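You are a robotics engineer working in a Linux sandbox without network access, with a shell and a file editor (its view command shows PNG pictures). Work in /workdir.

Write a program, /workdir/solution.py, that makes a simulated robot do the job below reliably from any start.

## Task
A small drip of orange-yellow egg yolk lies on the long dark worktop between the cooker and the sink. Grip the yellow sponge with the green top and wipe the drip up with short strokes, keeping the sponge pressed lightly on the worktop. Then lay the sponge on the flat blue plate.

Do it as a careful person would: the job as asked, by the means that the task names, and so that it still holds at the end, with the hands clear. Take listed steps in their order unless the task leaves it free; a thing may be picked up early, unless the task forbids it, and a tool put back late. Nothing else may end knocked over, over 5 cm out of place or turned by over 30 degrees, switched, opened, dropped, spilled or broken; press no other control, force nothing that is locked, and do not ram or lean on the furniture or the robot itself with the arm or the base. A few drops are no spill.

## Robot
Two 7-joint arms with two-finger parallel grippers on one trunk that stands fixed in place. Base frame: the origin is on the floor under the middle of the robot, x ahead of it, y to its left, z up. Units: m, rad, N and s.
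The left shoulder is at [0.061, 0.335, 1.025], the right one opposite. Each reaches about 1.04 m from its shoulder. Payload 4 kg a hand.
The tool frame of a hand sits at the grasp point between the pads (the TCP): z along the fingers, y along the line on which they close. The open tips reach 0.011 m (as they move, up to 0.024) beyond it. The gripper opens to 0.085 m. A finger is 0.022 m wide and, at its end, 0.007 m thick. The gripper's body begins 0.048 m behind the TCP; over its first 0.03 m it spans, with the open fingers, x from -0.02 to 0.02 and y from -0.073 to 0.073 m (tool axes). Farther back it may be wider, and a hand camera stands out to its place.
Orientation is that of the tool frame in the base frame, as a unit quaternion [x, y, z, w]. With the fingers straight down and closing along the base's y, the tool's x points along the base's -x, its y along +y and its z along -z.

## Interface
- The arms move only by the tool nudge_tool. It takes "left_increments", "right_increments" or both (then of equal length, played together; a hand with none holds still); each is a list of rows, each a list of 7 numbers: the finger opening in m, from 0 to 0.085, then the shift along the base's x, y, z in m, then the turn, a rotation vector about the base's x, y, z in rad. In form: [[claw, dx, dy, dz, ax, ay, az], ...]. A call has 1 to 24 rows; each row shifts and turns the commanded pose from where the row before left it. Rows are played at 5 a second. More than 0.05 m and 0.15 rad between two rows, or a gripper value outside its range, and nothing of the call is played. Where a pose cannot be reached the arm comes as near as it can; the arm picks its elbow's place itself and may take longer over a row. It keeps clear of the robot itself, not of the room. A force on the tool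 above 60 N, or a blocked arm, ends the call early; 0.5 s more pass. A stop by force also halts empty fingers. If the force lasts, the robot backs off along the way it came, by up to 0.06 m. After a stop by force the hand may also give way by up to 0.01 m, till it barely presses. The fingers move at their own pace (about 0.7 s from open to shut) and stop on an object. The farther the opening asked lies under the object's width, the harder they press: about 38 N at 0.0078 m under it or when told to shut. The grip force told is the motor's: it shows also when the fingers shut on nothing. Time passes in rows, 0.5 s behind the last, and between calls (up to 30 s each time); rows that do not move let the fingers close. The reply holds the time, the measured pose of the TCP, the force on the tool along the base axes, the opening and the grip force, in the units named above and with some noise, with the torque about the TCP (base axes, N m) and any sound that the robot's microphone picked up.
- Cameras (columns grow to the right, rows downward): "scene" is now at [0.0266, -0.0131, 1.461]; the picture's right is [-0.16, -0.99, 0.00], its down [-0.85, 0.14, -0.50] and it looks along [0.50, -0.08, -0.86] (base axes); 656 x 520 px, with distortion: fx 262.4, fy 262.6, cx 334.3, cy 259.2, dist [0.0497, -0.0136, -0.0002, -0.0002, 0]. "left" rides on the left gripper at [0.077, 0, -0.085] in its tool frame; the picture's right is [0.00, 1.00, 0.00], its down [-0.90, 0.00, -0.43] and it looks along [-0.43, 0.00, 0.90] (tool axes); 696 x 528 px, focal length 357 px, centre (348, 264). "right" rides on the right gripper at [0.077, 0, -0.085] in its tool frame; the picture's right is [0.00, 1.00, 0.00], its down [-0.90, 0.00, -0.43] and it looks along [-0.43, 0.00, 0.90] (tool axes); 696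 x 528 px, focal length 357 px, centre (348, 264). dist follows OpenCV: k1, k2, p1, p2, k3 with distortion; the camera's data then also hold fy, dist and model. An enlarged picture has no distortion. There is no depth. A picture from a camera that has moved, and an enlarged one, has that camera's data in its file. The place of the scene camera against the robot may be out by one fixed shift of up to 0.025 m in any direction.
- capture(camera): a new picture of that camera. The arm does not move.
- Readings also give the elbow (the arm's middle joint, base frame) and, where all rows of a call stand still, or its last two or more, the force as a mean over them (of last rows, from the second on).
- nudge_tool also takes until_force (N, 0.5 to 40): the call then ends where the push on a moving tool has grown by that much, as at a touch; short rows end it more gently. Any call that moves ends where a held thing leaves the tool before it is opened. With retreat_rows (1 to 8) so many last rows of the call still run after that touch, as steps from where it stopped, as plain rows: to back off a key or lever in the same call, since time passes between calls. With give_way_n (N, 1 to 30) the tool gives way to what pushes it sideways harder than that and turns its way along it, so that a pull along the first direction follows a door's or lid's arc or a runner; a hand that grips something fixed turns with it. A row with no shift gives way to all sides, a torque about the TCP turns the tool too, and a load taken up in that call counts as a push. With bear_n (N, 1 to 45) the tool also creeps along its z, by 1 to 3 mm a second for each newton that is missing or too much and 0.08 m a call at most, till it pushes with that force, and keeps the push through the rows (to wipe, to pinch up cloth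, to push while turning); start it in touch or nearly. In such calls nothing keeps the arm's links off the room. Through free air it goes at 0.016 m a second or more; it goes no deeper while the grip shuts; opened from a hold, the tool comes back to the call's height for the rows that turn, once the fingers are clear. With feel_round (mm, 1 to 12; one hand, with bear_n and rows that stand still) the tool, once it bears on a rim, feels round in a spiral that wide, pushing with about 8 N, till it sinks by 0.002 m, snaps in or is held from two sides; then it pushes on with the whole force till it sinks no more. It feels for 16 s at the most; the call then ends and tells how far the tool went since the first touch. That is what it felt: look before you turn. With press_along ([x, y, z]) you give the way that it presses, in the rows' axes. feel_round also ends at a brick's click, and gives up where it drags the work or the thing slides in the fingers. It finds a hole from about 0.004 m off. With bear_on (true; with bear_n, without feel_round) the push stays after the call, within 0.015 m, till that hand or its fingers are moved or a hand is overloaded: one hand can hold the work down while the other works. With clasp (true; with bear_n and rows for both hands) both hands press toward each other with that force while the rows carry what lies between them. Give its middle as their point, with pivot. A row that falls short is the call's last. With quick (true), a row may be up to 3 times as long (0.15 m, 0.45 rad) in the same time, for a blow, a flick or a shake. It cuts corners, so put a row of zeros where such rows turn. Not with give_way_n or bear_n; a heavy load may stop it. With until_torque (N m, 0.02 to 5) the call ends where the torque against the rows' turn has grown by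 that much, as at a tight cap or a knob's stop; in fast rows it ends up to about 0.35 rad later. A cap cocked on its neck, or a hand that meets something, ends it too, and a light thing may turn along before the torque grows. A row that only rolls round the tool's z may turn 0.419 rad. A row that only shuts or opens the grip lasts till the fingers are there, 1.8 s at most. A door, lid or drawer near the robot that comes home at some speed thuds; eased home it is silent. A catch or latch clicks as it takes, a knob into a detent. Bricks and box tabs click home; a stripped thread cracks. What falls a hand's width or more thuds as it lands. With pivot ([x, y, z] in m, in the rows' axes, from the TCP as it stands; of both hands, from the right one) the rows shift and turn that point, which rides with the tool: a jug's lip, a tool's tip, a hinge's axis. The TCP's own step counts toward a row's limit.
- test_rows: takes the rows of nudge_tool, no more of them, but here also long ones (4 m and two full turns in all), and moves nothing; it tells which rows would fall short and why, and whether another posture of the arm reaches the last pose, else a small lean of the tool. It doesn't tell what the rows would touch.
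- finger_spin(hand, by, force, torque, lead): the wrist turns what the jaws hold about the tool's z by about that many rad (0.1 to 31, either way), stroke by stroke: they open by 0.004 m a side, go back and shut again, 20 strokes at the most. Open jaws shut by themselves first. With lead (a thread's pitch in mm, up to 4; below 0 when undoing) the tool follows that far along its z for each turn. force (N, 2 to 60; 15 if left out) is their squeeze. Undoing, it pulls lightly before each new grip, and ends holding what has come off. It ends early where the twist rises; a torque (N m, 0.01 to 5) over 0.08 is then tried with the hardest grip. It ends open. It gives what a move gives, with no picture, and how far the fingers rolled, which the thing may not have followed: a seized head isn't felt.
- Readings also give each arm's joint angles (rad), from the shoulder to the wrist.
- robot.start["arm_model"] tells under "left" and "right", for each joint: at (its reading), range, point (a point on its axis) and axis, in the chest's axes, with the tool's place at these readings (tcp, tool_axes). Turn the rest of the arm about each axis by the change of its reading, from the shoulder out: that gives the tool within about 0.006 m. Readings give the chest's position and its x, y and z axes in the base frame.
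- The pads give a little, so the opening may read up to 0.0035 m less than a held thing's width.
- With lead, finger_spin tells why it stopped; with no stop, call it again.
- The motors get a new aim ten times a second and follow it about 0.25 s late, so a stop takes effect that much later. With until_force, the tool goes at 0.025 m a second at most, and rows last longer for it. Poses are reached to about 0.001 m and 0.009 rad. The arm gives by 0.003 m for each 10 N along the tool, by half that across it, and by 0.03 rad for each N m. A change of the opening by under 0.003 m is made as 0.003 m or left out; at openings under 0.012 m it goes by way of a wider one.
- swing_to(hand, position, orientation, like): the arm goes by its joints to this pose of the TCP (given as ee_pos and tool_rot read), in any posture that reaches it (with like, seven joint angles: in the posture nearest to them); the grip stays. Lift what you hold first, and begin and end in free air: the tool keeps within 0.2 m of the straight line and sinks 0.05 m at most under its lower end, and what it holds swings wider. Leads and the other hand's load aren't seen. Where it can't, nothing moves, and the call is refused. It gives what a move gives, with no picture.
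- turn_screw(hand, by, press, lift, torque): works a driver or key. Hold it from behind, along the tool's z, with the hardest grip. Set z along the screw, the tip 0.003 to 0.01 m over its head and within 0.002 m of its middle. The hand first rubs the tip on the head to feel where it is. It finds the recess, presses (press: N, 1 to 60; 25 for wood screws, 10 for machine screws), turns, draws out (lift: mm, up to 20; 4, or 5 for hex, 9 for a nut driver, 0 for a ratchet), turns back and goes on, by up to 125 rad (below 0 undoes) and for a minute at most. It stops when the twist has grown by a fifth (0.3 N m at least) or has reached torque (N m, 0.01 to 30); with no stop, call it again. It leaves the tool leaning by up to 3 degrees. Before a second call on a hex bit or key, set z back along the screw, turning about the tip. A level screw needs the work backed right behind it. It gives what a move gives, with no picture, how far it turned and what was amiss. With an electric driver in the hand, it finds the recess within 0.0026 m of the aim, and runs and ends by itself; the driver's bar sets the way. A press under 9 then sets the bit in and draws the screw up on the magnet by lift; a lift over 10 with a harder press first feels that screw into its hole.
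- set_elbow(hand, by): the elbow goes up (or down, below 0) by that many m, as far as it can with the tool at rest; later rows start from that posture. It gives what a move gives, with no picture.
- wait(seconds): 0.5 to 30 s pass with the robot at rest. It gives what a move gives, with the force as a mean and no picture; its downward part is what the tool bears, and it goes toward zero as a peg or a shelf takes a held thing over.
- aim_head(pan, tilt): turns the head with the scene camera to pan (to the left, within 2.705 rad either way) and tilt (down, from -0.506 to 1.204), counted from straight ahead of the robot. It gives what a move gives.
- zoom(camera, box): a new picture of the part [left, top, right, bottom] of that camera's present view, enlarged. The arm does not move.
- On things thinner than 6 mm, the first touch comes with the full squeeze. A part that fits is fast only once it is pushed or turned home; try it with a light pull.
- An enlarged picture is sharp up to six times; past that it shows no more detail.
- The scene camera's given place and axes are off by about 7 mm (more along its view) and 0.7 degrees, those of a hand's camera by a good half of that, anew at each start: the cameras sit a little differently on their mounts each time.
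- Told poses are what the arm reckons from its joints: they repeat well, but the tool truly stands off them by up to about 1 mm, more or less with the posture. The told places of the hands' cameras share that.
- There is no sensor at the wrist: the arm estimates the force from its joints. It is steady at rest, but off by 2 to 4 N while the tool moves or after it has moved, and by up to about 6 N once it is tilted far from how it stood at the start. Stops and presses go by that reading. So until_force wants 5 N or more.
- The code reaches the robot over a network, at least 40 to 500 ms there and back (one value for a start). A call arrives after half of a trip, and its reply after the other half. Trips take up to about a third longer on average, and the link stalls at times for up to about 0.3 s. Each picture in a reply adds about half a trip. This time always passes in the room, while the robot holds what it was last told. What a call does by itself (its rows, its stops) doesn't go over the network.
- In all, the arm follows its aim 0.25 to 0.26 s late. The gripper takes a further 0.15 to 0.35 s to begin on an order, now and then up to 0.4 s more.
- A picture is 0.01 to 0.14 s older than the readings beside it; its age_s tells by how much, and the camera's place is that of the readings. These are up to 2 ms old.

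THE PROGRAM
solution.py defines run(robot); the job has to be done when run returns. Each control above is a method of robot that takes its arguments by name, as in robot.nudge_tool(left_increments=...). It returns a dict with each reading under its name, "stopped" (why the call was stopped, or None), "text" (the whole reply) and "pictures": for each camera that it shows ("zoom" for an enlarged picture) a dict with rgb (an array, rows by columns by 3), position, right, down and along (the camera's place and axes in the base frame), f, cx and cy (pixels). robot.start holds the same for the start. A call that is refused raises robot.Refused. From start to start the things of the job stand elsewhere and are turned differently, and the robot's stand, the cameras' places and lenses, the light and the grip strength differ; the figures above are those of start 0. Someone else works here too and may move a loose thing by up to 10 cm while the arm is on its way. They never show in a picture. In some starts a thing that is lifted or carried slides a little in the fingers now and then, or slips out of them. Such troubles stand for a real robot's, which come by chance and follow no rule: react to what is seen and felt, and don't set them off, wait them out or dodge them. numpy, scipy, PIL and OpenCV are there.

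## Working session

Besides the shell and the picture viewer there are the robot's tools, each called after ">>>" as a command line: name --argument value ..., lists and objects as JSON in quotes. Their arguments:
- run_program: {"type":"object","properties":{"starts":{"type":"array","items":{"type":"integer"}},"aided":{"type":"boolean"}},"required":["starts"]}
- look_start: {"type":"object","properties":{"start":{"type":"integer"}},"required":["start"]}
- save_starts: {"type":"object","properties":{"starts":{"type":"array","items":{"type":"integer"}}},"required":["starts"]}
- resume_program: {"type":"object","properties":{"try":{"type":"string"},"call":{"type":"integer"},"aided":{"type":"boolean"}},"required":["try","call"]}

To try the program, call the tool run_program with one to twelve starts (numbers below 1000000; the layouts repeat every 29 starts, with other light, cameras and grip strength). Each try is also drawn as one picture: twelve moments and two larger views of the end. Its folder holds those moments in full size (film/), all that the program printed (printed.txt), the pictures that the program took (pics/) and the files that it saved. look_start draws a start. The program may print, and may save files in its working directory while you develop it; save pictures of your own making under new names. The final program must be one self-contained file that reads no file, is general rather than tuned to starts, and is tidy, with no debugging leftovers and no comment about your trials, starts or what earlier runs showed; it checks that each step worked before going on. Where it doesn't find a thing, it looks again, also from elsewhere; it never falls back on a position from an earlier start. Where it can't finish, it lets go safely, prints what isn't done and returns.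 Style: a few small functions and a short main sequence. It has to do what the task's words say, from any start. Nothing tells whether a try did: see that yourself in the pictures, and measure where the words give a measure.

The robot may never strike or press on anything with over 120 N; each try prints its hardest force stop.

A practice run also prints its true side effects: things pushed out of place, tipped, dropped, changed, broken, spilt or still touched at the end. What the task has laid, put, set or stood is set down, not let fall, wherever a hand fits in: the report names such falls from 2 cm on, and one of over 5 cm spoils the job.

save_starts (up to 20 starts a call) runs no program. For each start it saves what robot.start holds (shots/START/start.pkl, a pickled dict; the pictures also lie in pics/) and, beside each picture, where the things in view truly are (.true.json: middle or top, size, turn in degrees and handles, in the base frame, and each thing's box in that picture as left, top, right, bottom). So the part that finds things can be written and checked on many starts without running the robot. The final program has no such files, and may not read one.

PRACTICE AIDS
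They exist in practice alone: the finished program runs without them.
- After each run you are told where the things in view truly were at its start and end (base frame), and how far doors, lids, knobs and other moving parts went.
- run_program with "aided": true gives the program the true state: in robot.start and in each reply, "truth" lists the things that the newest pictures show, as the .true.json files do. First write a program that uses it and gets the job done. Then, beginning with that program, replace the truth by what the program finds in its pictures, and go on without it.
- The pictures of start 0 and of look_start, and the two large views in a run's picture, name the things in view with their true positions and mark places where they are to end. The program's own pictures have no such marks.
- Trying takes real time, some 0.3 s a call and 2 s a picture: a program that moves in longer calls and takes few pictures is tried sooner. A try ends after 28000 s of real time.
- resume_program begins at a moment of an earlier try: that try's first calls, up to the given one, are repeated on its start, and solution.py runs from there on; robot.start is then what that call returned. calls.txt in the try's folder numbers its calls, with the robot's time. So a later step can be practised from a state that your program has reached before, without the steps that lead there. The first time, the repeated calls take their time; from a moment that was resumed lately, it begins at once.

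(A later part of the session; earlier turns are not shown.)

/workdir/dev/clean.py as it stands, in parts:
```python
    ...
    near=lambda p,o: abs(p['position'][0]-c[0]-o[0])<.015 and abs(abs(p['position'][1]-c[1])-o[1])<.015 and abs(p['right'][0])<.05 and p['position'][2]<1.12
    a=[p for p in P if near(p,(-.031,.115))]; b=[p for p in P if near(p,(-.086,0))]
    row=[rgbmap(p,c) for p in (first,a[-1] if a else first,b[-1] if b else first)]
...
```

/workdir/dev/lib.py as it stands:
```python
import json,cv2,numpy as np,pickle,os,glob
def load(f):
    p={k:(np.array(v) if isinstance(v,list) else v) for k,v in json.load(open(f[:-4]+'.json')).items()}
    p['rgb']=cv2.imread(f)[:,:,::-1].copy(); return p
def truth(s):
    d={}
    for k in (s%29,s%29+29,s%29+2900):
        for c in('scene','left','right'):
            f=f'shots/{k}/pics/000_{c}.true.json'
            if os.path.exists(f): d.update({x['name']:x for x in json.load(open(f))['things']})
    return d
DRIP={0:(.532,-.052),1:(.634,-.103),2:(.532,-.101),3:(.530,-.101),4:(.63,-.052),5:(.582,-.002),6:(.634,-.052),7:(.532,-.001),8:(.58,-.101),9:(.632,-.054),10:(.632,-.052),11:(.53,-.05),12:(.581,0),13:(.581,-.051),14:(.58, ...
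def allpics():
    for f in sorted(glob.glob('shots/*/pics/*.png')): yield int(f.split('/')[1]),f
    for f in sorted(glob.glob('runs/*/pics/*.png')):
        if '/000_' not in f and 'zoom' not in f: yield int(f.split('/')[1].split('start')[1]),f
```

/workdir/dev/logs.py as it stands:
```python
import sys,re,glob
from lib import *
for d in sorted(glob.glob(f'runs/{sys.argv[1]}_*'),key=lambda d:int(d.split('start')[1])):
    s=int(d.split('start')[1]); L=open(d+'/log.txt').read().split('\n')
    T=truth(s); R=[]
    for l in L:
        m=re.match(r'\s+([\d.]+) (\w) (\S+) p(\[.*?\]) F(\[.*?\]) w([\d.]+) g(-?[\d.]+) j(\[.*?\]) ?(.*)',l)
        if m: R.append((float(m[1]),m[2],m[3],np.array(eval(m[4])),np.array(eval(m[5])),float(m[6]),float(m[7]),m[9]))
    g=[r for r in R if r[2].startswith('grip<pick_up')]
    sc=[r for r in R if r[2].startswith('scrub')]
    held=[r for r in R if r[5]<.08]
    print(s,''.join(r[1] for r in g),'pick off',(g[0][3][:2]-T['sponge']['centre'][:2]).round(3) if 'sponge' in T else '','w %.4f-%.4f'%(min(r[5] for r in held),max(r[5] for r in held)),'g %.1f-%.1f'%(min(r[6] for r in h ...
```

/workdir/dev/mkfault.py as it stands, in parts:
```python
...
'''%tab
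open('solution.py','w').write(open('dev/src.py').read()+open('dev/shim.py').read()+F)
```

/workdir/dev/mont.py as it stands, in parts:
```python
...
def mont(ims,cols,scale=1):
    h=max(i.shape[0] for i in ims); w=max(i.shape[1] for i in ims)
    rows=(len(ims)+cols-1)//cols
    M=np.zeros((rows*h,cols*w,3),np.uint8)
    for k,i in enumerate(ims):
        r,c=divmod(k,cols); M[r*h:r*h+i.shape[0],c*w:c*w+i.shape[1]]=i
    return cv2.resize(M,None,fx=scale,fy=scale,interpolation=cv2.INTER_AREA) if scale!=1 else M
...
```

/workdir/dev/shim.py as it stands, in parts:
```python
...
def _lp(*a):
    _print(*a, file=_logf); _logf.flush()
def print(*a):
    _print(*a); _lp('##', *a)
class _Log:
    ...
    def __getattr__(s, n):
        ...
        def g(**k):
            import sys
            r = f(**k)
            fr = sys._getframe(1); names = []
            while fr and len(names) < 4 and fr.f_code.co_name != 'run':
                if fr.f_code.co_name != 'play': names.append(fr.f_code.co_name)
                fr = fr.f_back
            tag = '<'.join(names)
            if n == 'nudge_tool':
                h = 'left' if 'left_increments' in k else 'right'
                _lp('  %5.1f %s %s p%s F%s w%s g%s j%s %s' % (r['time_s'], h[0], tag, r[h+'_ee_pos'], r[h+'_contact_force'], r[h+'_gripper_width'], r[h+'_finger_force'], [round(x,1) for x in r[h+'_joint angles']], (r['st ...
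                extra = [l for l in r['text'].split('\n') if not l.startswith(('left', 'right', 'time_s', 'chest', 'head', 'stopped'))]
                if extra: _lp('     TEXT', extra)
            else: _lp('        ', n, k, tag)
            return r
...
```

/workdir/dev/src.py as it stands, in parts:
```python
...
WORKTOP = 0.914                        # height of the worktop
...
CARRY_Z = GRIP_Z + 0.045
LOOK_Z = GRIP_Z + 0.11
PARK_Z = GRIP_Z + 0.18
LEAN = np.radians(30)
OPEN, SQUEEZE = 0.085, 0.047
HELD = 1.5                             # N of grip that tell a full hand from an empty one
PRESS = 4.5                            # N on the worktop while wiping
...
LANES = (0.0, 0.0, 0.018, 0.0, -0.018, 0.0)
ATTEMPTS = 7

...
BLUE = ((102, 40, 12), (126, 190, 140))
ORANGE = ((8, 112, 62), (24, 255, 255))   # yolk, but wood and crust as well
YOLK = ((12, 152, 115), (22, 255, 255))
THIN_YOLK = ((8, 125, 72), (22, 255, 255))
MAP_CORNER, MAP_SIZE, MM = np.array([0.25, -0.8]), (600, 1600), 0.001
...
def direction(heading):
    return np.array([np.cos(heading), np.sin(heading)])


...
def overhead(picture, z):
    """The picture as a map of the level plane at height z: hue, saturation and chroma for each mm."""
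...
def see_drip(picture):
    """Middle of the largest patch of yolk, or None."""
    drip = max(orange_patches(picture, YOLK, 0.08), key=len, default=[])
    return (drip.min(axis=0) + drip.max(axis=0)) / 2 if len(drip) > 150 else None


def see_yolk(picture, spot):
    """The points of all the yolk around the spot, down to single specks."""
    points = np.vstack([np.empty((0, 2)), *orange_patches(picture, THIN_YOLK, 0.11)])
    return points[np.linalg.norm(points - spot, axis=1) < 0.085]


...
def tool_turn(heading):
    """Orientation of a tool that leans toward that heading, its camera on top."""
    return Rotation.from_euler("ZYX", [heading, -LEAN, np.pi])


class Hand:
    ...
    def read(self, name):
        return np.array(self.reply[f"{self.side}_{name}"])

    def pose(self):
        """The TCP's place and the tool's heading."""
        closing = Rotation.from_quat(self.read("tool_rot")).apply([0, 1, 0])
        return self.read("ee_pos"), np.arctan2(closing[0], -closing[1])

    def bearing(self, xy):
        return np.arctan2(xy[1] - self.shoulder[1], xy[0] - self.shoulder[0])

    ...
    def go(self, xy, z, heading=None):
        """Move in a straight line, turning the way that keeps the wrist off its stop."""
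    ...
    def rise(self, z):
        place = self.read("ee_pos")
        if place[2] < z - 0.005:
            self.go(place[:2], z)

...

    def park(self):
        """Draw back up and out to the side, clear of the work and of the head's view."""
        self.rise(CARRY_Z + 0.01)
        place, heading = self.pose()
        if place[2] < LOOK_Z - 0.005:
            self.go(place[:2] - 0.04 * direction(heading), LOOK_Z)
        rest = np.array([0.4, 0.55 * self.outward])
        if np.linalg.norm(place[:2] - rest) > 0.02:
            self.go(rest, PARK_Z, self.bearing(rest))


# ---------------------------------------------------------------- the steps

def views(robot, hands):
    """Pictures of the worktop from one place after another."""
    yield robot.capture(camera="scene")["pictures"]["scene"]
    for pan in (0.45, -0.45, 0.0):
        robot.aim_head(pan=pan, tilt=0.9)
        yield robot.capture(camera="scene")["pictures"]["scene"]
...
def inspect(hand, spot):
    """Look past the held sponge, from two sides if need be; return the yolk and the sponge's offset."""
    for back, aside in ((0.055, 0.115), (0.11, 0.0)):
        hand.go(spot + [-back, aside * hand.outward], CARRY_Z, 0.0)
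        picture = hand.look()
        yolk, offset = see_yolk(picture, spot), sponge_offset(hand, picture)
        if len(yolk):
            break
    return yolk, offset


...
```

View /workdir/dev/m0.png

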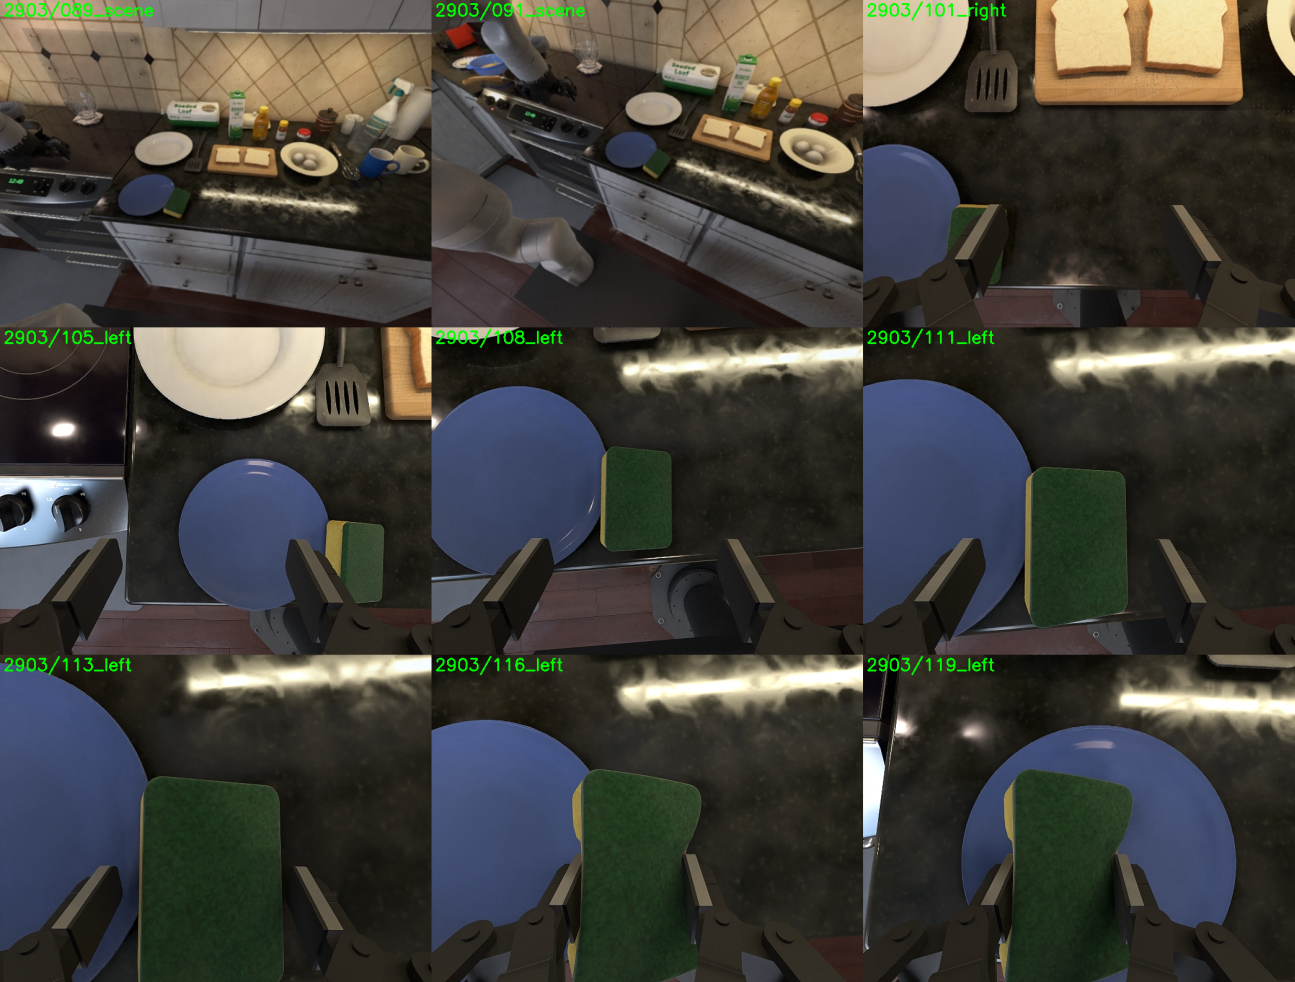

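```bash
cd /workdir && python3 - <<'E'
import pickle,os,glob,re,numpy as np
np.set_printoptions(precision=1,suppress=True,linewidth=200)
d=pickle.load(open('shots/0/start.pkl','rb'))
for h in('left','right'): print(h,np.array(d['arm_model'][h]['range']).T.round(2).tolist())
print(np.array(d['arm_model']['right']['point']).round(3).tolist()); print(np.array(d['arm_model']['right']['axis']).round(2).tolist())
for s in sorted(map(int,os.listdir('shots')))[:20]:
    d=pickle.load(open(f'shots/{s}/start.pkl','rb')); e=pickle.load(open(f'shots/{s+2900}/start.pkl','rb'))
    print(s,np.array(d['right_joint angles']),np.array(d['left_joint angles']),np.round(d['right_ee_pos'],2).tolist(), 'same' if np.allclose(d['right_joint angles'],e['right_joint angles'],atol=.2) else np.array(e['right_joint angles']))
for f in sorted(glob.glob('runs/00[78]*/log.txt')):
    J={'l':[],'r':[]}
    for l in open(f):
        m=re.match(r'\s+[\d.]+ (\w) .* j(\[.*?\])',l)
        if m: J[m[1]].append(eval(m[2]))
    print(f[5:-8],*[(h,np.abs(J[h]).max(0).tolist()) for h in 'rl' if len(J[h])>5])
E
```

```text
left [[-3.05, -2.2, -3.05, 0.03, -3.05, -2.04, -3.05], [3.05, 2.2, 3.05, 2.53, 3.05, 2.04, 3.05]]
right [[-3.05, -2.2, -3.05, 0.03, -3.05, -2.04, -3.05], [3.05, 2.2, 3.05, 2.53, 3.05, 2.04, 3.05]]
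[[0.06, -0.33, -0.128], [0.062, -0.335, 0.0], [0.068, -0.339, 0.21], [0.069, -0.332, 0.421], [0.244, -0.223, 0.45], [0.335, -0.171, 0.464], [0.335, -0.171, 0.297]]
[[0.0, 0.0, 1.0], [-0.36, 0.93, 0.0], [-0.02, -0.01, -1.0], [-0.5, 0.87, 0.0], [-0.86, -0.5, -0.14], [-0.5, 0.87, -0.0], [0.0, 0.0, 1.0]]
0 [ 0.4  0.  -0.2  1.4  0.   1.7  2.6] [ 0.3  0.3 -0.4  1.2  0.1  1.6  2.5] [0.34, -0.17, 1.18] [ 1.6 -0.2  0.9  1.4  0.2  1.8  2.5]
1 [-0.3  0.2 -0.8  1.3  0.2  1.6  2.6] [ 0.1  0.3 -0.5  1.4  0.1  1.5  2.5] [0.42, -0.2, 1.15] [-0.9  0.1 -0.1  1.4  0.   1.6 -2.3]
2 [ 0.3  0.1 -0.3  1.4  0.   1.6  2.5] [ 0.6  0.1  0.   1.3 -0.   1.7  2.6] [0.35, -0.13, 1.15] [-0.5  0.3 -1.2  1.4  0.3  1.6  2.5]
3 [-0.4  0.3 -1.   1.3  0.2  1.7  2.6] [ 0.5  0.1 -0.1  1.2  0.   1.8  2.6] [0.41, -0.21, 1.15] [ 0.6  0.1  0.   1.3 -0.   1.7  2.6]
4 [-0.3  0.3 -0.9  1.4  0.2  1.5  2.5] [-0.3  0.3 -1.   1.4  0.3  1.6  2.5] [0.42, -0.18, 1.1] [ 0.2  0.3 -0.5  1.2  0.1  1.6  2.5]
5 [ 0.6  0.2 -0.   1.3  0.   1.7  2.5] [ 0.6 -0.   0.1  1.4  0.   1.8  2.6] [0.36, -0.09, 1.16] same
6 [ 2.1 -0.4  1.3  1.4  0.4  1.9  2.4] [ 0.2  0.1 -0.4  1.4  0.   1.6  2.5] [0.37, -0.27, 1.19] [ 1.6 -0.1  1.   1.4  0.1  1.9  2.5]
7 [-0.1  0.2 -0.6  1.4  0.1  1.6  2.6] [ 0.5  0.1 -0.   1.4  0.   1.7  2.6] [0.42, -0.18, 1.13] [-0.3  0.3 -0.9  1.4  0.2  1.6  2.6]
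8 [-0.9  0.4 -1.6  1.5  0.4  1.7  2.5] [ 0.5  0.1 -0.1  1.3  0.   1.7  2.5] [0.38, -0.25, 1.14] same
9 [-0.7  0.3 -1.4  1.4  0.3  1.7  2.5] [-0.2  0.3 -0.8  1.4  0.2  1.5  2.5] [0.4, -0.23, 1.16] [-0.1  0.2 -0.6  1.3  0.1  1.7  2.6]
10 [-0.6  0.1  0.1  1.4 -0.   1.6 -2.4] [-0.   0.1 -0.4  1.4  0.1  1.6  2.8] [0.33, -0.56, 1.16] [-1.   0.1 -0.4  1.6  0.   1.5 -2.5]
11 [ 0.6  0.1  0.   1.3 -0.   1.7  2.6] [ 0.1  0.2 -0.3  1.3  0.1  1.7  2.7] [0.35, -0.13, 1.17] [ 2.2 -0.3  1.5  1.4  0.3  1.7  2.5]
12 [ 0.1  0.3 -0.6  1.3  0.2  1.5  2.5] [ 1.1 -0.1  0.6  1.4  0.1  1.9  2.6] [0.44, -0.14, 1.1] [ 0.6  0.2 -0.   1.2  0.   1.8  2.5]
13 [ 0.6  0.1 -0.   1.4  0.   1.7  2.6] [ 0.   0.3 -0.6  1.4  0.2  1.5  2.5] [0.35, -0.14, 1.17] [-0.7  0.4 -1.4  1.4  0.3  1.7  2.5]
14 [ 0.2  0.3 -0.5  1.2  0.1  1.6  2.5] [-0.8  0.4 -1.6  1.4  0.4  1.7  2.4] [0.44, -0.12, 1.14] [ 0.6  0.1 -0.1  1.3  0.   1.7  2.5]
15 [-0.1  0.3 -0.7  1.4  0.2  1.5  2.6] [ 0.5  0.1 -0.   1.4  0.   1.7  2.6] [0.43, -0.17, 1.1] [ 0.5  0.   0.   1.4 -0.   1.8  2.6]
16 [-0.5  0.2 -1.   1.3  0.2  1.7  2.6] [-0.5  0.3 -1.2  1.5  0.3  1.5  2.4] [0.41, -0.21, 1.15] [ 0.6  0.1 -0.   1.4  0.   1.7  2.6]
17 [ 0.2  0.1 -0.5  1.4  0.   1.6  2.5] [ 0.5  0.1 -0.1  1.3  0.   1.7  2.6] [0.35, -0.14, 1.16] [-0.7  0.4 -1.4  1.5  0.4  1.5  2.4]
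18 [ 0.6 -0.   0.1  1.4  0.   1.8  2.6] [ 0.5  0.2 -0.2  1.2  0.   1.8  2.5] [0.33, -0.18, 1.19] [-0.4  0.2 -1.   1.3  0.2  1.7  2.6]
19 [-0.5  0.3 -1.2  1.4  0.3  1.6  2.5] [ 0.4  0.1 -0.2  1.4  0.   1.6  2.5] [0.41, -0.21, 1.14] [-0.7  0.4 -1.4  1.4  0.4  1.6  2.4]
007_start11 ('r', [0.7, 1.1, 1.5, 2.0, 0.9, 1.6, 1.5])
007_start12 ('l', [0.9, 1.1, 1.1, 2.1, 0.7, 1.6, 1.3])
007_start13 ('r', [0.6, 0.7, 0.8, 1.9, 0.8, 1.3, 1.8])
007_start14 ('l', [2.4, 1.2, 2.0, 2.1, 1.4, 1.6, 1.4])
007_start16 ('r', [2.7, 0.8, 2.4, 1.9, 0.9, 1.5, 2.2])
007_start17 ('r', [0.9, 1.0, 1.1, 1.9, 1.0, 1.4, 2.2])
007_start3 ('l', [0.7, 0.8, 1.0, 2.3, 1.0, 1.3, 1.7])
007_start37 ('r', [2.6, 0.9, 2.5, 2.0, 0.7, 1.3, 1.1]) ('l', [2.1, 0.9, 2.1, 2.1, 1.2, 1.4, 1.5])
007_start4 ('l', [2.6, 0.9, 2.5, 2.0, 0.7, 1.3, 1.1])
007_start6 ('r', [0.9, 0.7, 1.1, 2.0, 0.5, 1.3, 1.1])
007_start7 ('r', [1.7, 1.0, 2.2, 1.9, 1.2, 1.5, 1.8])
007_start9 ('r', [2.4, 1.1, 2.1, 2.0, 1.2, 1.3, 1.4])
008_start2900 ('r', [1.6, 0.5, 1.0, 2.3, 1.0, 1.3, 1.7])
008_start2903 ('r', [0.8, 0.5, 0.6, 1.9, 0.6, 1.3, 1.1]) ('l', [0.7, 0.8, 1.1, 2.3, 1.2, 1.3, 1.7])
008_start2906 ('r', [0.8, 0.6, 1.0, 2.0, 0.5, 1.3, 1.0]) ('l', [2.1, 0.6, 2.1, 1.9, 1.0, 1.5, 1.9])
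008_start2907 ('r', [2.0, 0.6, 2.1, 2.0, 0.4, 1.3, 1.1]) ('l', [1.8, 0.8, 2.2, 2.3, 0.5, 1.3, 1.1])
008_start2909 ('r', [1.2, 1.0, 1.5, 2.1, 1.0, 1.3, 1.4])
008_start2911 ('r', [3.1, 1.2, 2.5, 2.1, 1.5, 1.7, 1.9]) ('l', [2.0, 0.7, 2.1, 2.2, 1.1, 1.3, 1.6])
008_start2913 ('l', [0.9, 0.8, 1.0, 2.2, 0.9, 1.3, 1.5])
008_start2916 ('r', [0.6, 0.7, 0.8, 1.9, 0.8, 1.6, 2.4])
```

```bash
cd /workdir && cat > dev/joints.py <<'E'
import glob,re,sys,numpy as np
for f in sorted(glob.glob(f'runs/{sys.argv[1]}*/log.txt')):
    R=[]
    for l in open(f):
        m=re.match(r'\s+[\d.]+ (\w) (\S+) .* j(\[.*?\])',l)
        if m: R.append((m[1],m[2],eval(m[3])))
    h=next(r[0] for r in R if 'locate' in r[1]); R=[r for r in R if r[0]==h]
    i=next(i for i,r in enumerate(R) if 'locate' in r[1]); g=lambda n:next((r[2][:3] for r in R if n in r[1]),None)
    print(f[5:-8],h,'park',R[i-1][2][:3],'drip',R[i][2][:3],'pick',g('grip<pick'),'scrub',g('scrub'),'lay',g('grip<lay'),'max',np.abs([r[2] for r in R[i:-1]]).max(0).tolist())
E
python3 dev/joints.py '00[78]'
```

```text
007_start11 r park [-0.3, -0.2, 0.3] drip [0.3, 0.3, -0.5] pick [-0.7, 1.1, -1.4] scrub [0.4, 0.4, -0.4] lay [0.5, 0.7, -0.8] max [0.7, 1.1, 1.5, 2.0, 0.9, 1.6, 1.5]
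007_start12 l park [0.0, -0.2, 0.5] drip [0.6, 0.4, -0.3] pick [0.3, 1.1, -1.0] scrub [0.7, 0.5, -0.1] lay [-0.0, 0.2, 0.3] max [0.9, 1.1, 1.1, 2.1, 0.7, 1.6, 1.3]
007_start13 r park [-0.3, -0.2, 0.2] drip [0.4, 0.4, -0.4] pick [0.4, 0.4, -0.2] scrub [0.4, 0.5, -0.4] lay [0.4, 0.7, -0.7] max [0.5, 0.7, 0.8, 1.9, 0.8, 1.2, 1.8]
007_start14 l park [-2.0, -0.3, -1.0] drip [-1.6, -1.0, -1.4] pick [-1.9, -1.0, -2.0] scrub [-1.7, -1.1, -1.5] lay [-2.4, -0.6, -1.7] max [2.4, 1.2, 2.0, 2.1, 1.4, 1.6, 1.4]
007_start16 r park [-1.2, -0.2, -0.5] drip [-1.8, -0.5, -2.0] pick [-2.7, -0.6, -2.4] scrub [-1.8, -0.8, -1.9] lay [-1.9, -0.8, -2.3] max [2.7, 0.8, 2.4, 1.9, 0.9, 1.5, 2.2]
007_start17 r park [-0.6, -0.1, -0.0] drip [0.3, 0.5, -0.8] pick [0.1, 0.5, -0.4] scrub [0.3, 0.6, -0.7] lay [0.5, 1.0, -1.0] max [0.8, 1.0, 1.1, 1.9, 1.0, 1.4, 2.2]
007_start3 l park [-0.3, -0.2, 0.2] drip [0.6, 0.6, -0.7] pick [0.6, 0.8, -0.8] scrub [0.6, 0.7, -0.6] lay [-0.3, 0.1, -0.3] max [0.7, 0.8, 1.0, 2.3, 1.0, 1.3, 1.7]
007_start37 r park [-1.3, -0.2, -0.6] drip [-1.8, -0.5, -1.9] pick [-2.5, -0.4, -2.2] scrub [-1.9, -0.6, -2.1] lay None max [2.6, 0.9, 2.5, 2.0, 0.7, 1.0, 0.5]
007_start4 l park [-1.2, -0.2, -0.5] drip [-2.1, -0.8, -2.2] pick [-1.9, -0.8, -2.5] scrub [-2.0, -0.8, -2.2] lay [-2.6, -0.3, -2.5] max [2.6, 0.9, 2.5, 2.0, 0.7, 1.1, 0.7]
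007_start6 r park [0.2, -0.2, 0.6] drip [0.6, 0.5, -0.0] pick [0.2, 0.3, 0.2] scrub [0.6, 0.5, 0.1] lay [0.6, 0.7, -0.3] max [0.9, 0.7, 0.3, 2.0, 0.5, 0.9, 1.1]
007_start7 r park [-0.8, -0.1, -0.2] drip [0.2, 0.5, -1.0] pick [-0.2, 0.5, -0.8] scrub [0.2, 0.6, -0.9] lay [0.5, 1.0, -1.1] max [1.7, 1.0, 2.2, 1.9, 1.2, 1.4, 1.8]
007_start9 r park [-1.7, -0.2, -0.8] drip [-1.8, -0.7, -1.7] pick [-2.4, -0.4, -2.1] scrub [-1.9, -1.0, -1.7] lay [-2.0, -1.1, -2.0] max [2.4, 1.1, 2.1, 2.0, 1.2, 1.3, 1.4]
008_start2900 r park [0.1, -0.2, 0.6] drip [0.6, 0.3, -0.2] pick [0.5, 0.2, 0.9] scrub [1.3, 0.4, 0.7] lay [1.1, 0.5, 0.4] max [1.6, 0.5, 1.0, 2.3, 1.0, 1.1, 1.7]
008_start2903 l park [-0.6, -0.1, 0.0] drip [0.5, 0.7, -0.8] pick [0.5, 0.8, -1.0] scrub [0.5, 0.7, -0.8] lay [-0.4, 0.1, -0.4] max [0.6, 0.8, 1.1, 2.3, 1.2, 1.3, 1.7]
008_start2906 r park [0.1, -0.2, 0.6] drip [0.6, 0.4, -0.0] pick [0.2, 0.3, 0.2] scrub [0.6, 0.5, 0.1] lay None max [0.8, 0.6, 0.2, 2.0, 0.5, 0.9, 1.0]
008_start2907 r park [-1.0, -0.1, -0.4] drip [-1.6, -0.5, -2.0] pick [-2.0, -0.6, -2.0] scrub [-1.8, -0.6, -2.1] lay None max [2.0, 0.6, 2.1, 2.0, 0.4, 0.9, 0.5]
008_start2909 r park [-0.8, -0.1, -0.1] drip [0.2, 0.6, -0.8] pick [-0.7, 0.4, -1.0] scrub [0.2, 0.6, -0.6] lay [0.5, 1.0, -0.9] max [1.2, 1.0, 1.5, 2.1, 1.0, 1.1, 1.4]
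008_start2911 r park [1.2, 0.4, 2.3] drip [1.6, 1.0, 2.0] pick [2.4, -0.9, 2.0] scrub [3.1, -0.6, 1.9] lay None max [3.1, 1.2, 2.5, 2.1, 1.5, 1.7, 1.9]
008_start2913 l park [-0.3, -0.2, 0.2] drip [0.5, 0.6, -0.6] pick [0.5, 0.8, -0.8] scrub [0.5, 0.6, -0.5] lay [-0.1, 0.3, -0.7] max [0.9, 0.8, 1.0, 2.2, 0.9, 1.2, 1.5]
008_start2916 r park [-0.3, -0.2, 0.2] drip [0.4, 0.4, -0.5] pick [0.6, 0.7, -0.1] scrub [0.4, 0.5, -0.4] lay [0.6, 0.7, -0.6] max [0.6, 0.7, 0.8, 1.9, 0.8, 1.6, 2.4]
```

```bash
cd /workdir && cat > dev/t8.py <<'E'
from lib import *
from src import *
np.set_printoptions(precision=0,suppress=True,linewidth=200)
rows={'scene':[],'hand':[]}
seen=set()
for s,f in allpics():
    if s%29 not in DRIP: continue
    k='scene' if 'scene' in f else 'hand'
    key=(f.rsplit('/',1)[0],k,'left' in f)
    if key in seen: continue
    if f.startswith('runs') and int(os.path.basename(f)[:3])>20: continue
    p=load(f); c=overhead(p,WORKTOP); x,y=((np.array(DRIP[s%29])-MAP_CORNER)/MM).astype(int)
    w=c[y-55:y+55,x-55:x+55].reshape(-1,3); w=w[(w[:,2]>90)&(w[:,0]<35)&(w[:,1]>110)]
    if len(w)<700 or len(w)>2200: continue
    seen.add(key)
    rows[k].append((s,*np.median(w,axis=0),cv2.inRange(w[None],*YOLK).astype(bool).sum(),len(w)))
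for k,r in rows.items():
    r=np.array(r); print(k,len(r)); print(' min',r.min(0)[1:],'max',r.max(0)[1:],'mean',r.mean(0)[1:],'sd',r.std(0)[1:].round(1).tolist()); print(r[np.argsort(r[:,4])[:5]])
E
python3 dev/t8.py
```

```text
scene 91
 min [ 16. 153. 108. 268. 747.] max [  20.  208.  167. 1323. 1809.] mean [  17.  186.  141.  897. 1466.] sd [0.8, 14.4, 11.2, 216.0, 242.3]
[[2911.   18.  156.  111.  268.  747.]
 [2903.   16.  154.  108.  271.  872.]
 [2903.   17.  153.  110.  281.  879.]
 [2911.   18.  154.  114.  304.  767.]
 [2907.   18.  164.  126.  498.  887.]]
hand 104
 min [ 16. 157. 137. 255. 706.] max [  23.  253.  234. 1658. 1858.] mean [  18.  205.  183. 1040. 1278.] sd [1.1, 24.9, 25.8, 326.3, 293.5]
[[  40.   23.  157.  153.  255. 1186.]
 [2908.   21.  168.  161.  447.  881.]
 [  17.   17.  182.  145.  470.  712.]
 [  32.   18.  170.  137.  493.  738.]
 [   4.   17.  193.  165.  554.  719.]]
```

```bash
cd /workdir && cat > dev/t9.py <<'E'
from lib import *
from src import *
from mont import mont
np.set_printoptions(precision=0,suppress=True,linewidth=200)
out=[]
for s,f in allpics():
    if 'scene' in f: continue
    if f.startswith('runs') and int(os.path.basename(f)[:3])>24: continue
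    p=load(f); c=overhead(p,WORKTOP); x,y=((np.array(DRIP[s%29])-MAP_CORNER)/MM).astype(int)
    w=c[y-35:y+35,x-35:x+35].reshape(-1,3); w=w[(w[:,2]>90)&(w[:,0]<35)&(w[:,1]>90)]
    if len(w)<700 or len(w)>2200: continue
    P=np.r_[DRIP[s%29],WORKTOP]-p['position']; u=int(p['cx']+p['f']*(P@p['right'])/(P@p['along'])); v=int(p['cy']+p['f']*(P@p['down'])/(P@p['along']))
    crop=cv2.resize(cv2.getRectSubPix(p['rgb'],(110,110),(u,v)),(160,160))[:,:,::-1].copy()
    out.append((cv2.inRange(w[None],*YOLK).astype(bool).sum(),f,len(w),np.percentile(w,[10,50,90],axis=0).T.ravel(),crop))
out.sort(key=lambda o:o[0]); print(len(out))
for o in out[:8]: print(*o[:4])
out2=sorted(out,key=lambda o:-o[3][1]); print()
for o in out2[:8]: print(*o[:4])
cv2.imwrite('dev/m0.png',mont([o[4] for o in out[:8]+out2[:8]],8))
E
python3 dev/t9.py
```

```text
169
255 shots/40/pics/000_right.png 1238 [ 17.  23.  25. 128. 157. 176. 109. 152. 171.]
447 shots/2908/pics/000_left.png 969 [ 17.  21.  24. 112. 164. 191. 102. 154. 189.]
470 shots/17/pics/000_left.png 764 [ 16.  17.  18. 117. 179. 216.  99. 141. 189.]
493 shots/32/pics/000_left.png 767 [ 17.  18.  19. 121. 168. 205.  99. 135. 174.]
554 shots/4/pics/000_left.png 757 [ 16.  17.  18. 123. 190. 224. 101. 161. 205.]
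557 shots/2905/pics/000_right.png 1100 [ 18.  22.  25. 113. 172. 197. 105. 159. 196.]
571 shots/14/pics/000_left.png 791 [ 17.  18.  19. 127. 179. 205. 101. 148. 177.]
580 shots/2915/pics/000_left.png 897 [ 17.  18.  20. 115. 172. 200. 103. 157. 198.]

255 shots/40/pics/000_right.png 1238 [ 17.  23.  25. 128. 157. 176. 109. 152. 171.]
557 shots/2905/pics/000_right.png 1100 [ 18.  22.  25. 113. 172. 197. 105. 159. 196.]
669 shots/2911/pics/000_right.png 1487 [ 17.  22.  23. 136. 173. 186. 110. 169. 184.]
447 shots/2908/pics/000_left.png 969 [ 17.  21.  24. 112. 164. 191. 102. 154. 189.]
1164 shots/11/pics/000_left.png 1454 [ 17.  21.  21. 149. 197. 211. 108. 195. 210.]
648 shots/43/pics/000_left.png 896 [ 18.  20.  21. 122. 184. 214. 106. 170. 211.]
1175 shots/3/pics/000_right.png 1507 [ 16.  20.  20. 140. 178. 192. 108. 175. 188.]
1260 shots/7/pics/000_right.png 1583 [ 16.  20.  21. 146. 169. 187. 110. 167. 180.]
```

View /workdir/dev/m0.png

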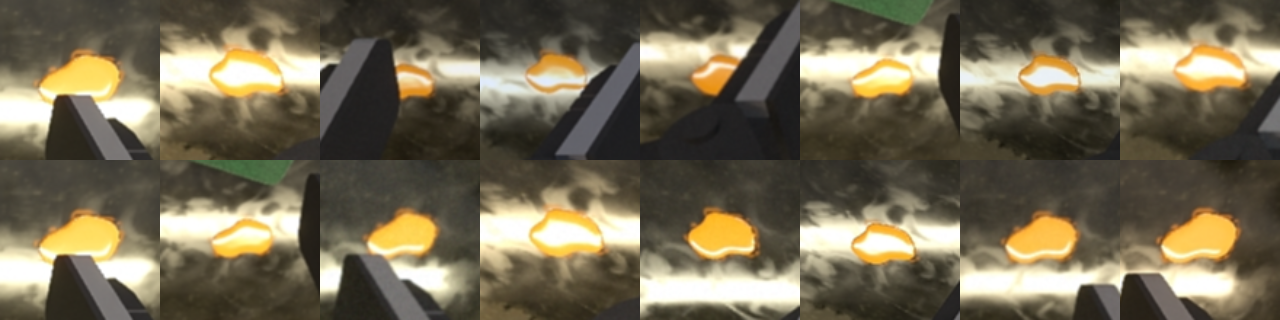

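```bash
cd /workdir && cat > dev/t10.py <<'E'
import sys
from lib import *
import src
from multiprocessing import Pool
SETS={'old':(((8,112,62),(24,255,255)),((12,152,115),(22,255,255)),((8,125,72),(22,255,255))),
 'h26':(((8,112,62),(26,255,255)),((12,152,115),(26,255,255)),((8,125,72),(26,255,255))),
 'h27s140':(((8,112,62),(27,255,255)),((12,140,115),(27,255,255)),((8,125,72),(27,255,255)))}
def one(a):
    s,f=a; p=load(f); D=np.array(DRIP[s%29]); o={}
    insp='scene' not in f and f.startswith('runs') and p['position'][2]<1.12 and abs(p['right'][0])<.05 and np.linalg.norm(p['position'][:2]-D)<.14
    for k,(src.ORANGE,src.YOLK,src.THIN_YOLK) in SETS.items():
        d=src.see_drip(p); o[k]=(None if d is None else float(np.linalg.norm(d-D)),len(src.see_yolk(p,D)) if insp else None)
    return f,o
if __name__=='__main__':
    cv2.setNumThreads(1)
    R=Pool(os.cpu_count()).map(one,list(allpics())); print(len(R))
    for k in SETS:
        print(k,'found',sum(o[k][0] is not None and o[k][0]<.045 for f,o in R),'false',[(f,round(o[k][0],2)) for f,o in R if o[k][0] is not None and o[k][0]>=.045][:12])
        print('   new specks',[(f,o[k][1]) for f,o in R if o[k][1] and not o['old'][1]][:12])
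E
time python3 dev/t10.py
```

```text
843
old found 331 false [('shots/9/pics/000_right.png', 0.31), ('runs/007_start3/pics/089_left.png', 0.25), ('runs/007_start7/pics/063_right.png', 0.27), ('runs/007_start7/pics/065_right.png', 0.27), ('runs/008_start2911/pics/098_left.png', 0.25)]
   new specks []
h26 found 332 false [('shots/9/pics/000_right.png', 0.31), ('runs/007_start3/pics/089_left.png', 0.25), ('runs/007_start7/pics/063_right.png', 0.27), ('runs/007_start7/pics/065_right.png', 0.27), ('runs/008_start2911/pics/098_left.png', 0.25)]
   new specks []
h27s140 found 331 false [('shots/2908/pics/000_right.png', 0.29), ('shots/9/pics/000_right.png', 0.31), ('runs/005_start1/pics/009_right.png', 0.14), ('runs/005_start1/pics/079_right.png', 0.14), ('runs/005_start18/pics/041_right.png', 0.14), ('runs/005_start18/pics/076_right.png', 0.14), ('runs/005_start18/pics/143_right.png', 0.14), ('runs/005_start18/pics/176_right.png', 0.14), ('runs/005_start18/pics/199_right.png', 0.14), ('runs/006_start15/pics/053_right.png', 0.26), ('runs/007_start11/pics/065_right.png', 0.28), ('runs/007_start16/pics/063_right.png', 0.28)]
   new specks []
real	1m39.486s
user	3m9.982s
sys	0m6.606s
```

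```bash
cd /workdir && python3 dev/clean.py 008 && python3 dev/logs.py 008 | cut -c1-140 && python3 - <<'E'
s=open('dev/src.py').read()
s=s.replace("(24, 255, 255))   #","(26, 255, 255))   #").replace("(22, 255, 255))","(26, 255, 255))")
s=s.replace("ATTEMPTS = 7","ATTEMPTS = 10")
s=s.replace("(0.11, 0.0)):","(0.095, 0.0)):")
s=s.replace('''LEAN = np.radians(30)
''','''LEAN = np.radians(30)
EASY_POSTURE = [-0.3, -0.2, 0.2, 1.9, 0.0, 0.9, 0.0]   # joint angles far from their stops
''')
old=s[s.index("    def park(self):"):s.index("# ---------------------------------------------------------------- the steps")]
s=s.replace(old,'''    def park(self):
        """Draw back up and out to the side, clear of the work and of the head's view; unwind there."""
        self.rise(CARRY_Z + 0.01)
        place, heading = self.pose()
        if place[2] < LOOK_Z - 0.005:
            self.go(place[:2] - 0.04 * direction(heading), LOOK_Z)
        aside = [0.4, 0.55 * self.outward]
        if np.linalg.norm(place[:2] - aside) > 0.02:
            with suppress(Setback):
                self.go(aside, PARK_Z, self.bearing(aside))
        if abs(self.read("joint angles") - EASY_POSTURE).max() > 0.5:
            with suppress(self.robot.Refused):
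                self.reply = self.robot.swing_to(
                    hand=self.side, position=[*aside, PARK_Z], like=EASY_POSTURE,
                    orientation=tool_turn(self.bearing(aside)).as_quat().tolist())


''')
open('dev/src.py','w').write(s)
t=open('dev/shim.py').read()
t=t.replace("            else: _lp(","            elif n == 'swing_to':\n                h = k['hand']; _lp('  %5.1f %s swing<%s p%s F%s w%s g%s j%s %s' % (r['time_s'], h[0], tag, r[h+'_ee_pos'], r[h+'_contact_force'], r[h+'_gripper_width'], r[h+'_finger_force'], [round(x,1) for x in r[h+'_joint angles']], (r['stopped'] or '')[:75]))\n            else: _lp(")
t=t.replace("            r = f(**k)\n","            try: r = f(**k)\n            except s.Refused as e: print('REFUSED', n, e); raise\n")
open('dev/shim.py','w').write(t)
E
sed -i 's/near(p,(-.086,0))/near(p,(-.071,0))/' dev/clean.py; cat dev/src.py dev/shim.py > solution.py; python3 -c "import ast;ast.parse(open('solution.py').read())"
```

```text
2900 spot [ 0.525 -0.045] inspections 3 yolk px [1787, 0, 0] [0, 0]
2903 spot [ 0.525 -0.095] inspections 4 yolk px [1734, 17, 0, 0] [0, 0]
2906 spot [ 0.629 -0.053] inspections 3 yolk px [1634, 0, 0] [0, 0]
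2907 spot [ 0.532 -0.002] inspections 5 yolk px [1676, 1199, 19, 0, 0] [0, 0]
2909 spot [ 0.631 -0.048] inspections 3 yolk px [1610, 0, 0] [0, 0]
2911 spot [ 0.532 -0.051] inspections 3 yolk px [1702, 0, 0] [0, 0]
2913 spot [ 0.582 -0.049] inspections 4 yolk px [1493, 8, 0, 0] [0, 0]
2916 spot [ 0.577 -0.05 ] inspections 3 yolk px [1827, 0, 0] [0, 0]
2900 rr pick off [-0.01  0.  ] w 0.0469-0.0581 g 0.1-6.5 scrub z 0.9464-0.9487 Fz 2.8-4.4 ['Taking the job up again: the right hand stopped:
2903 ll pick off [-0.001  0.009] w 0.0473-0.0493 g 0.1-6.8 scrub z 0.9467-0.9507 Fz 0.3-4.6 ['Taking the job up again: the left hand stopped
2906 rl pick off [-0.004 -0.001] w 0.0471-0.0492 g 0.0-6.3 scrub z 0.9448-0.9471 Fz 4.1-6.6 ['Taking the job up again: the right hand stoppe
2907 rl pick off [-0.001  0.   ] w 0.0468-0.0489 g 0.1-6.7 scrub z 0.9437-0.9468 Fz 3.3-5.8 ['Taking the job up again: the right hand stoppe
2909 r pick off [-0.002  0.002] w 0.0480-0.0491 g 4.1-7.1 scrub z 0.9413-0.9473 Fz 2.4-7.3 [] []
2911 rl pick off [-0.001 -0.001] w 0.0468-0.0480 g 3.9-6.9 scrub z 0.9459-0.9481 Fz 1.6-6.4 ['Taking the job up again: the sponge is not whe
2913 l pick off [-0.004  0.002] w 0.0464-0.0467 g 4.3-7.0 scrub z 0.9452-0.9482 Fz 2.4-6.2 [] []
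2916 r pick off [0.001 0.009] w 0.0479-0.0490 g 4.1-6.9 scrub z 0.9429-0.9470 Fz 2.8-7.1 [] []
```

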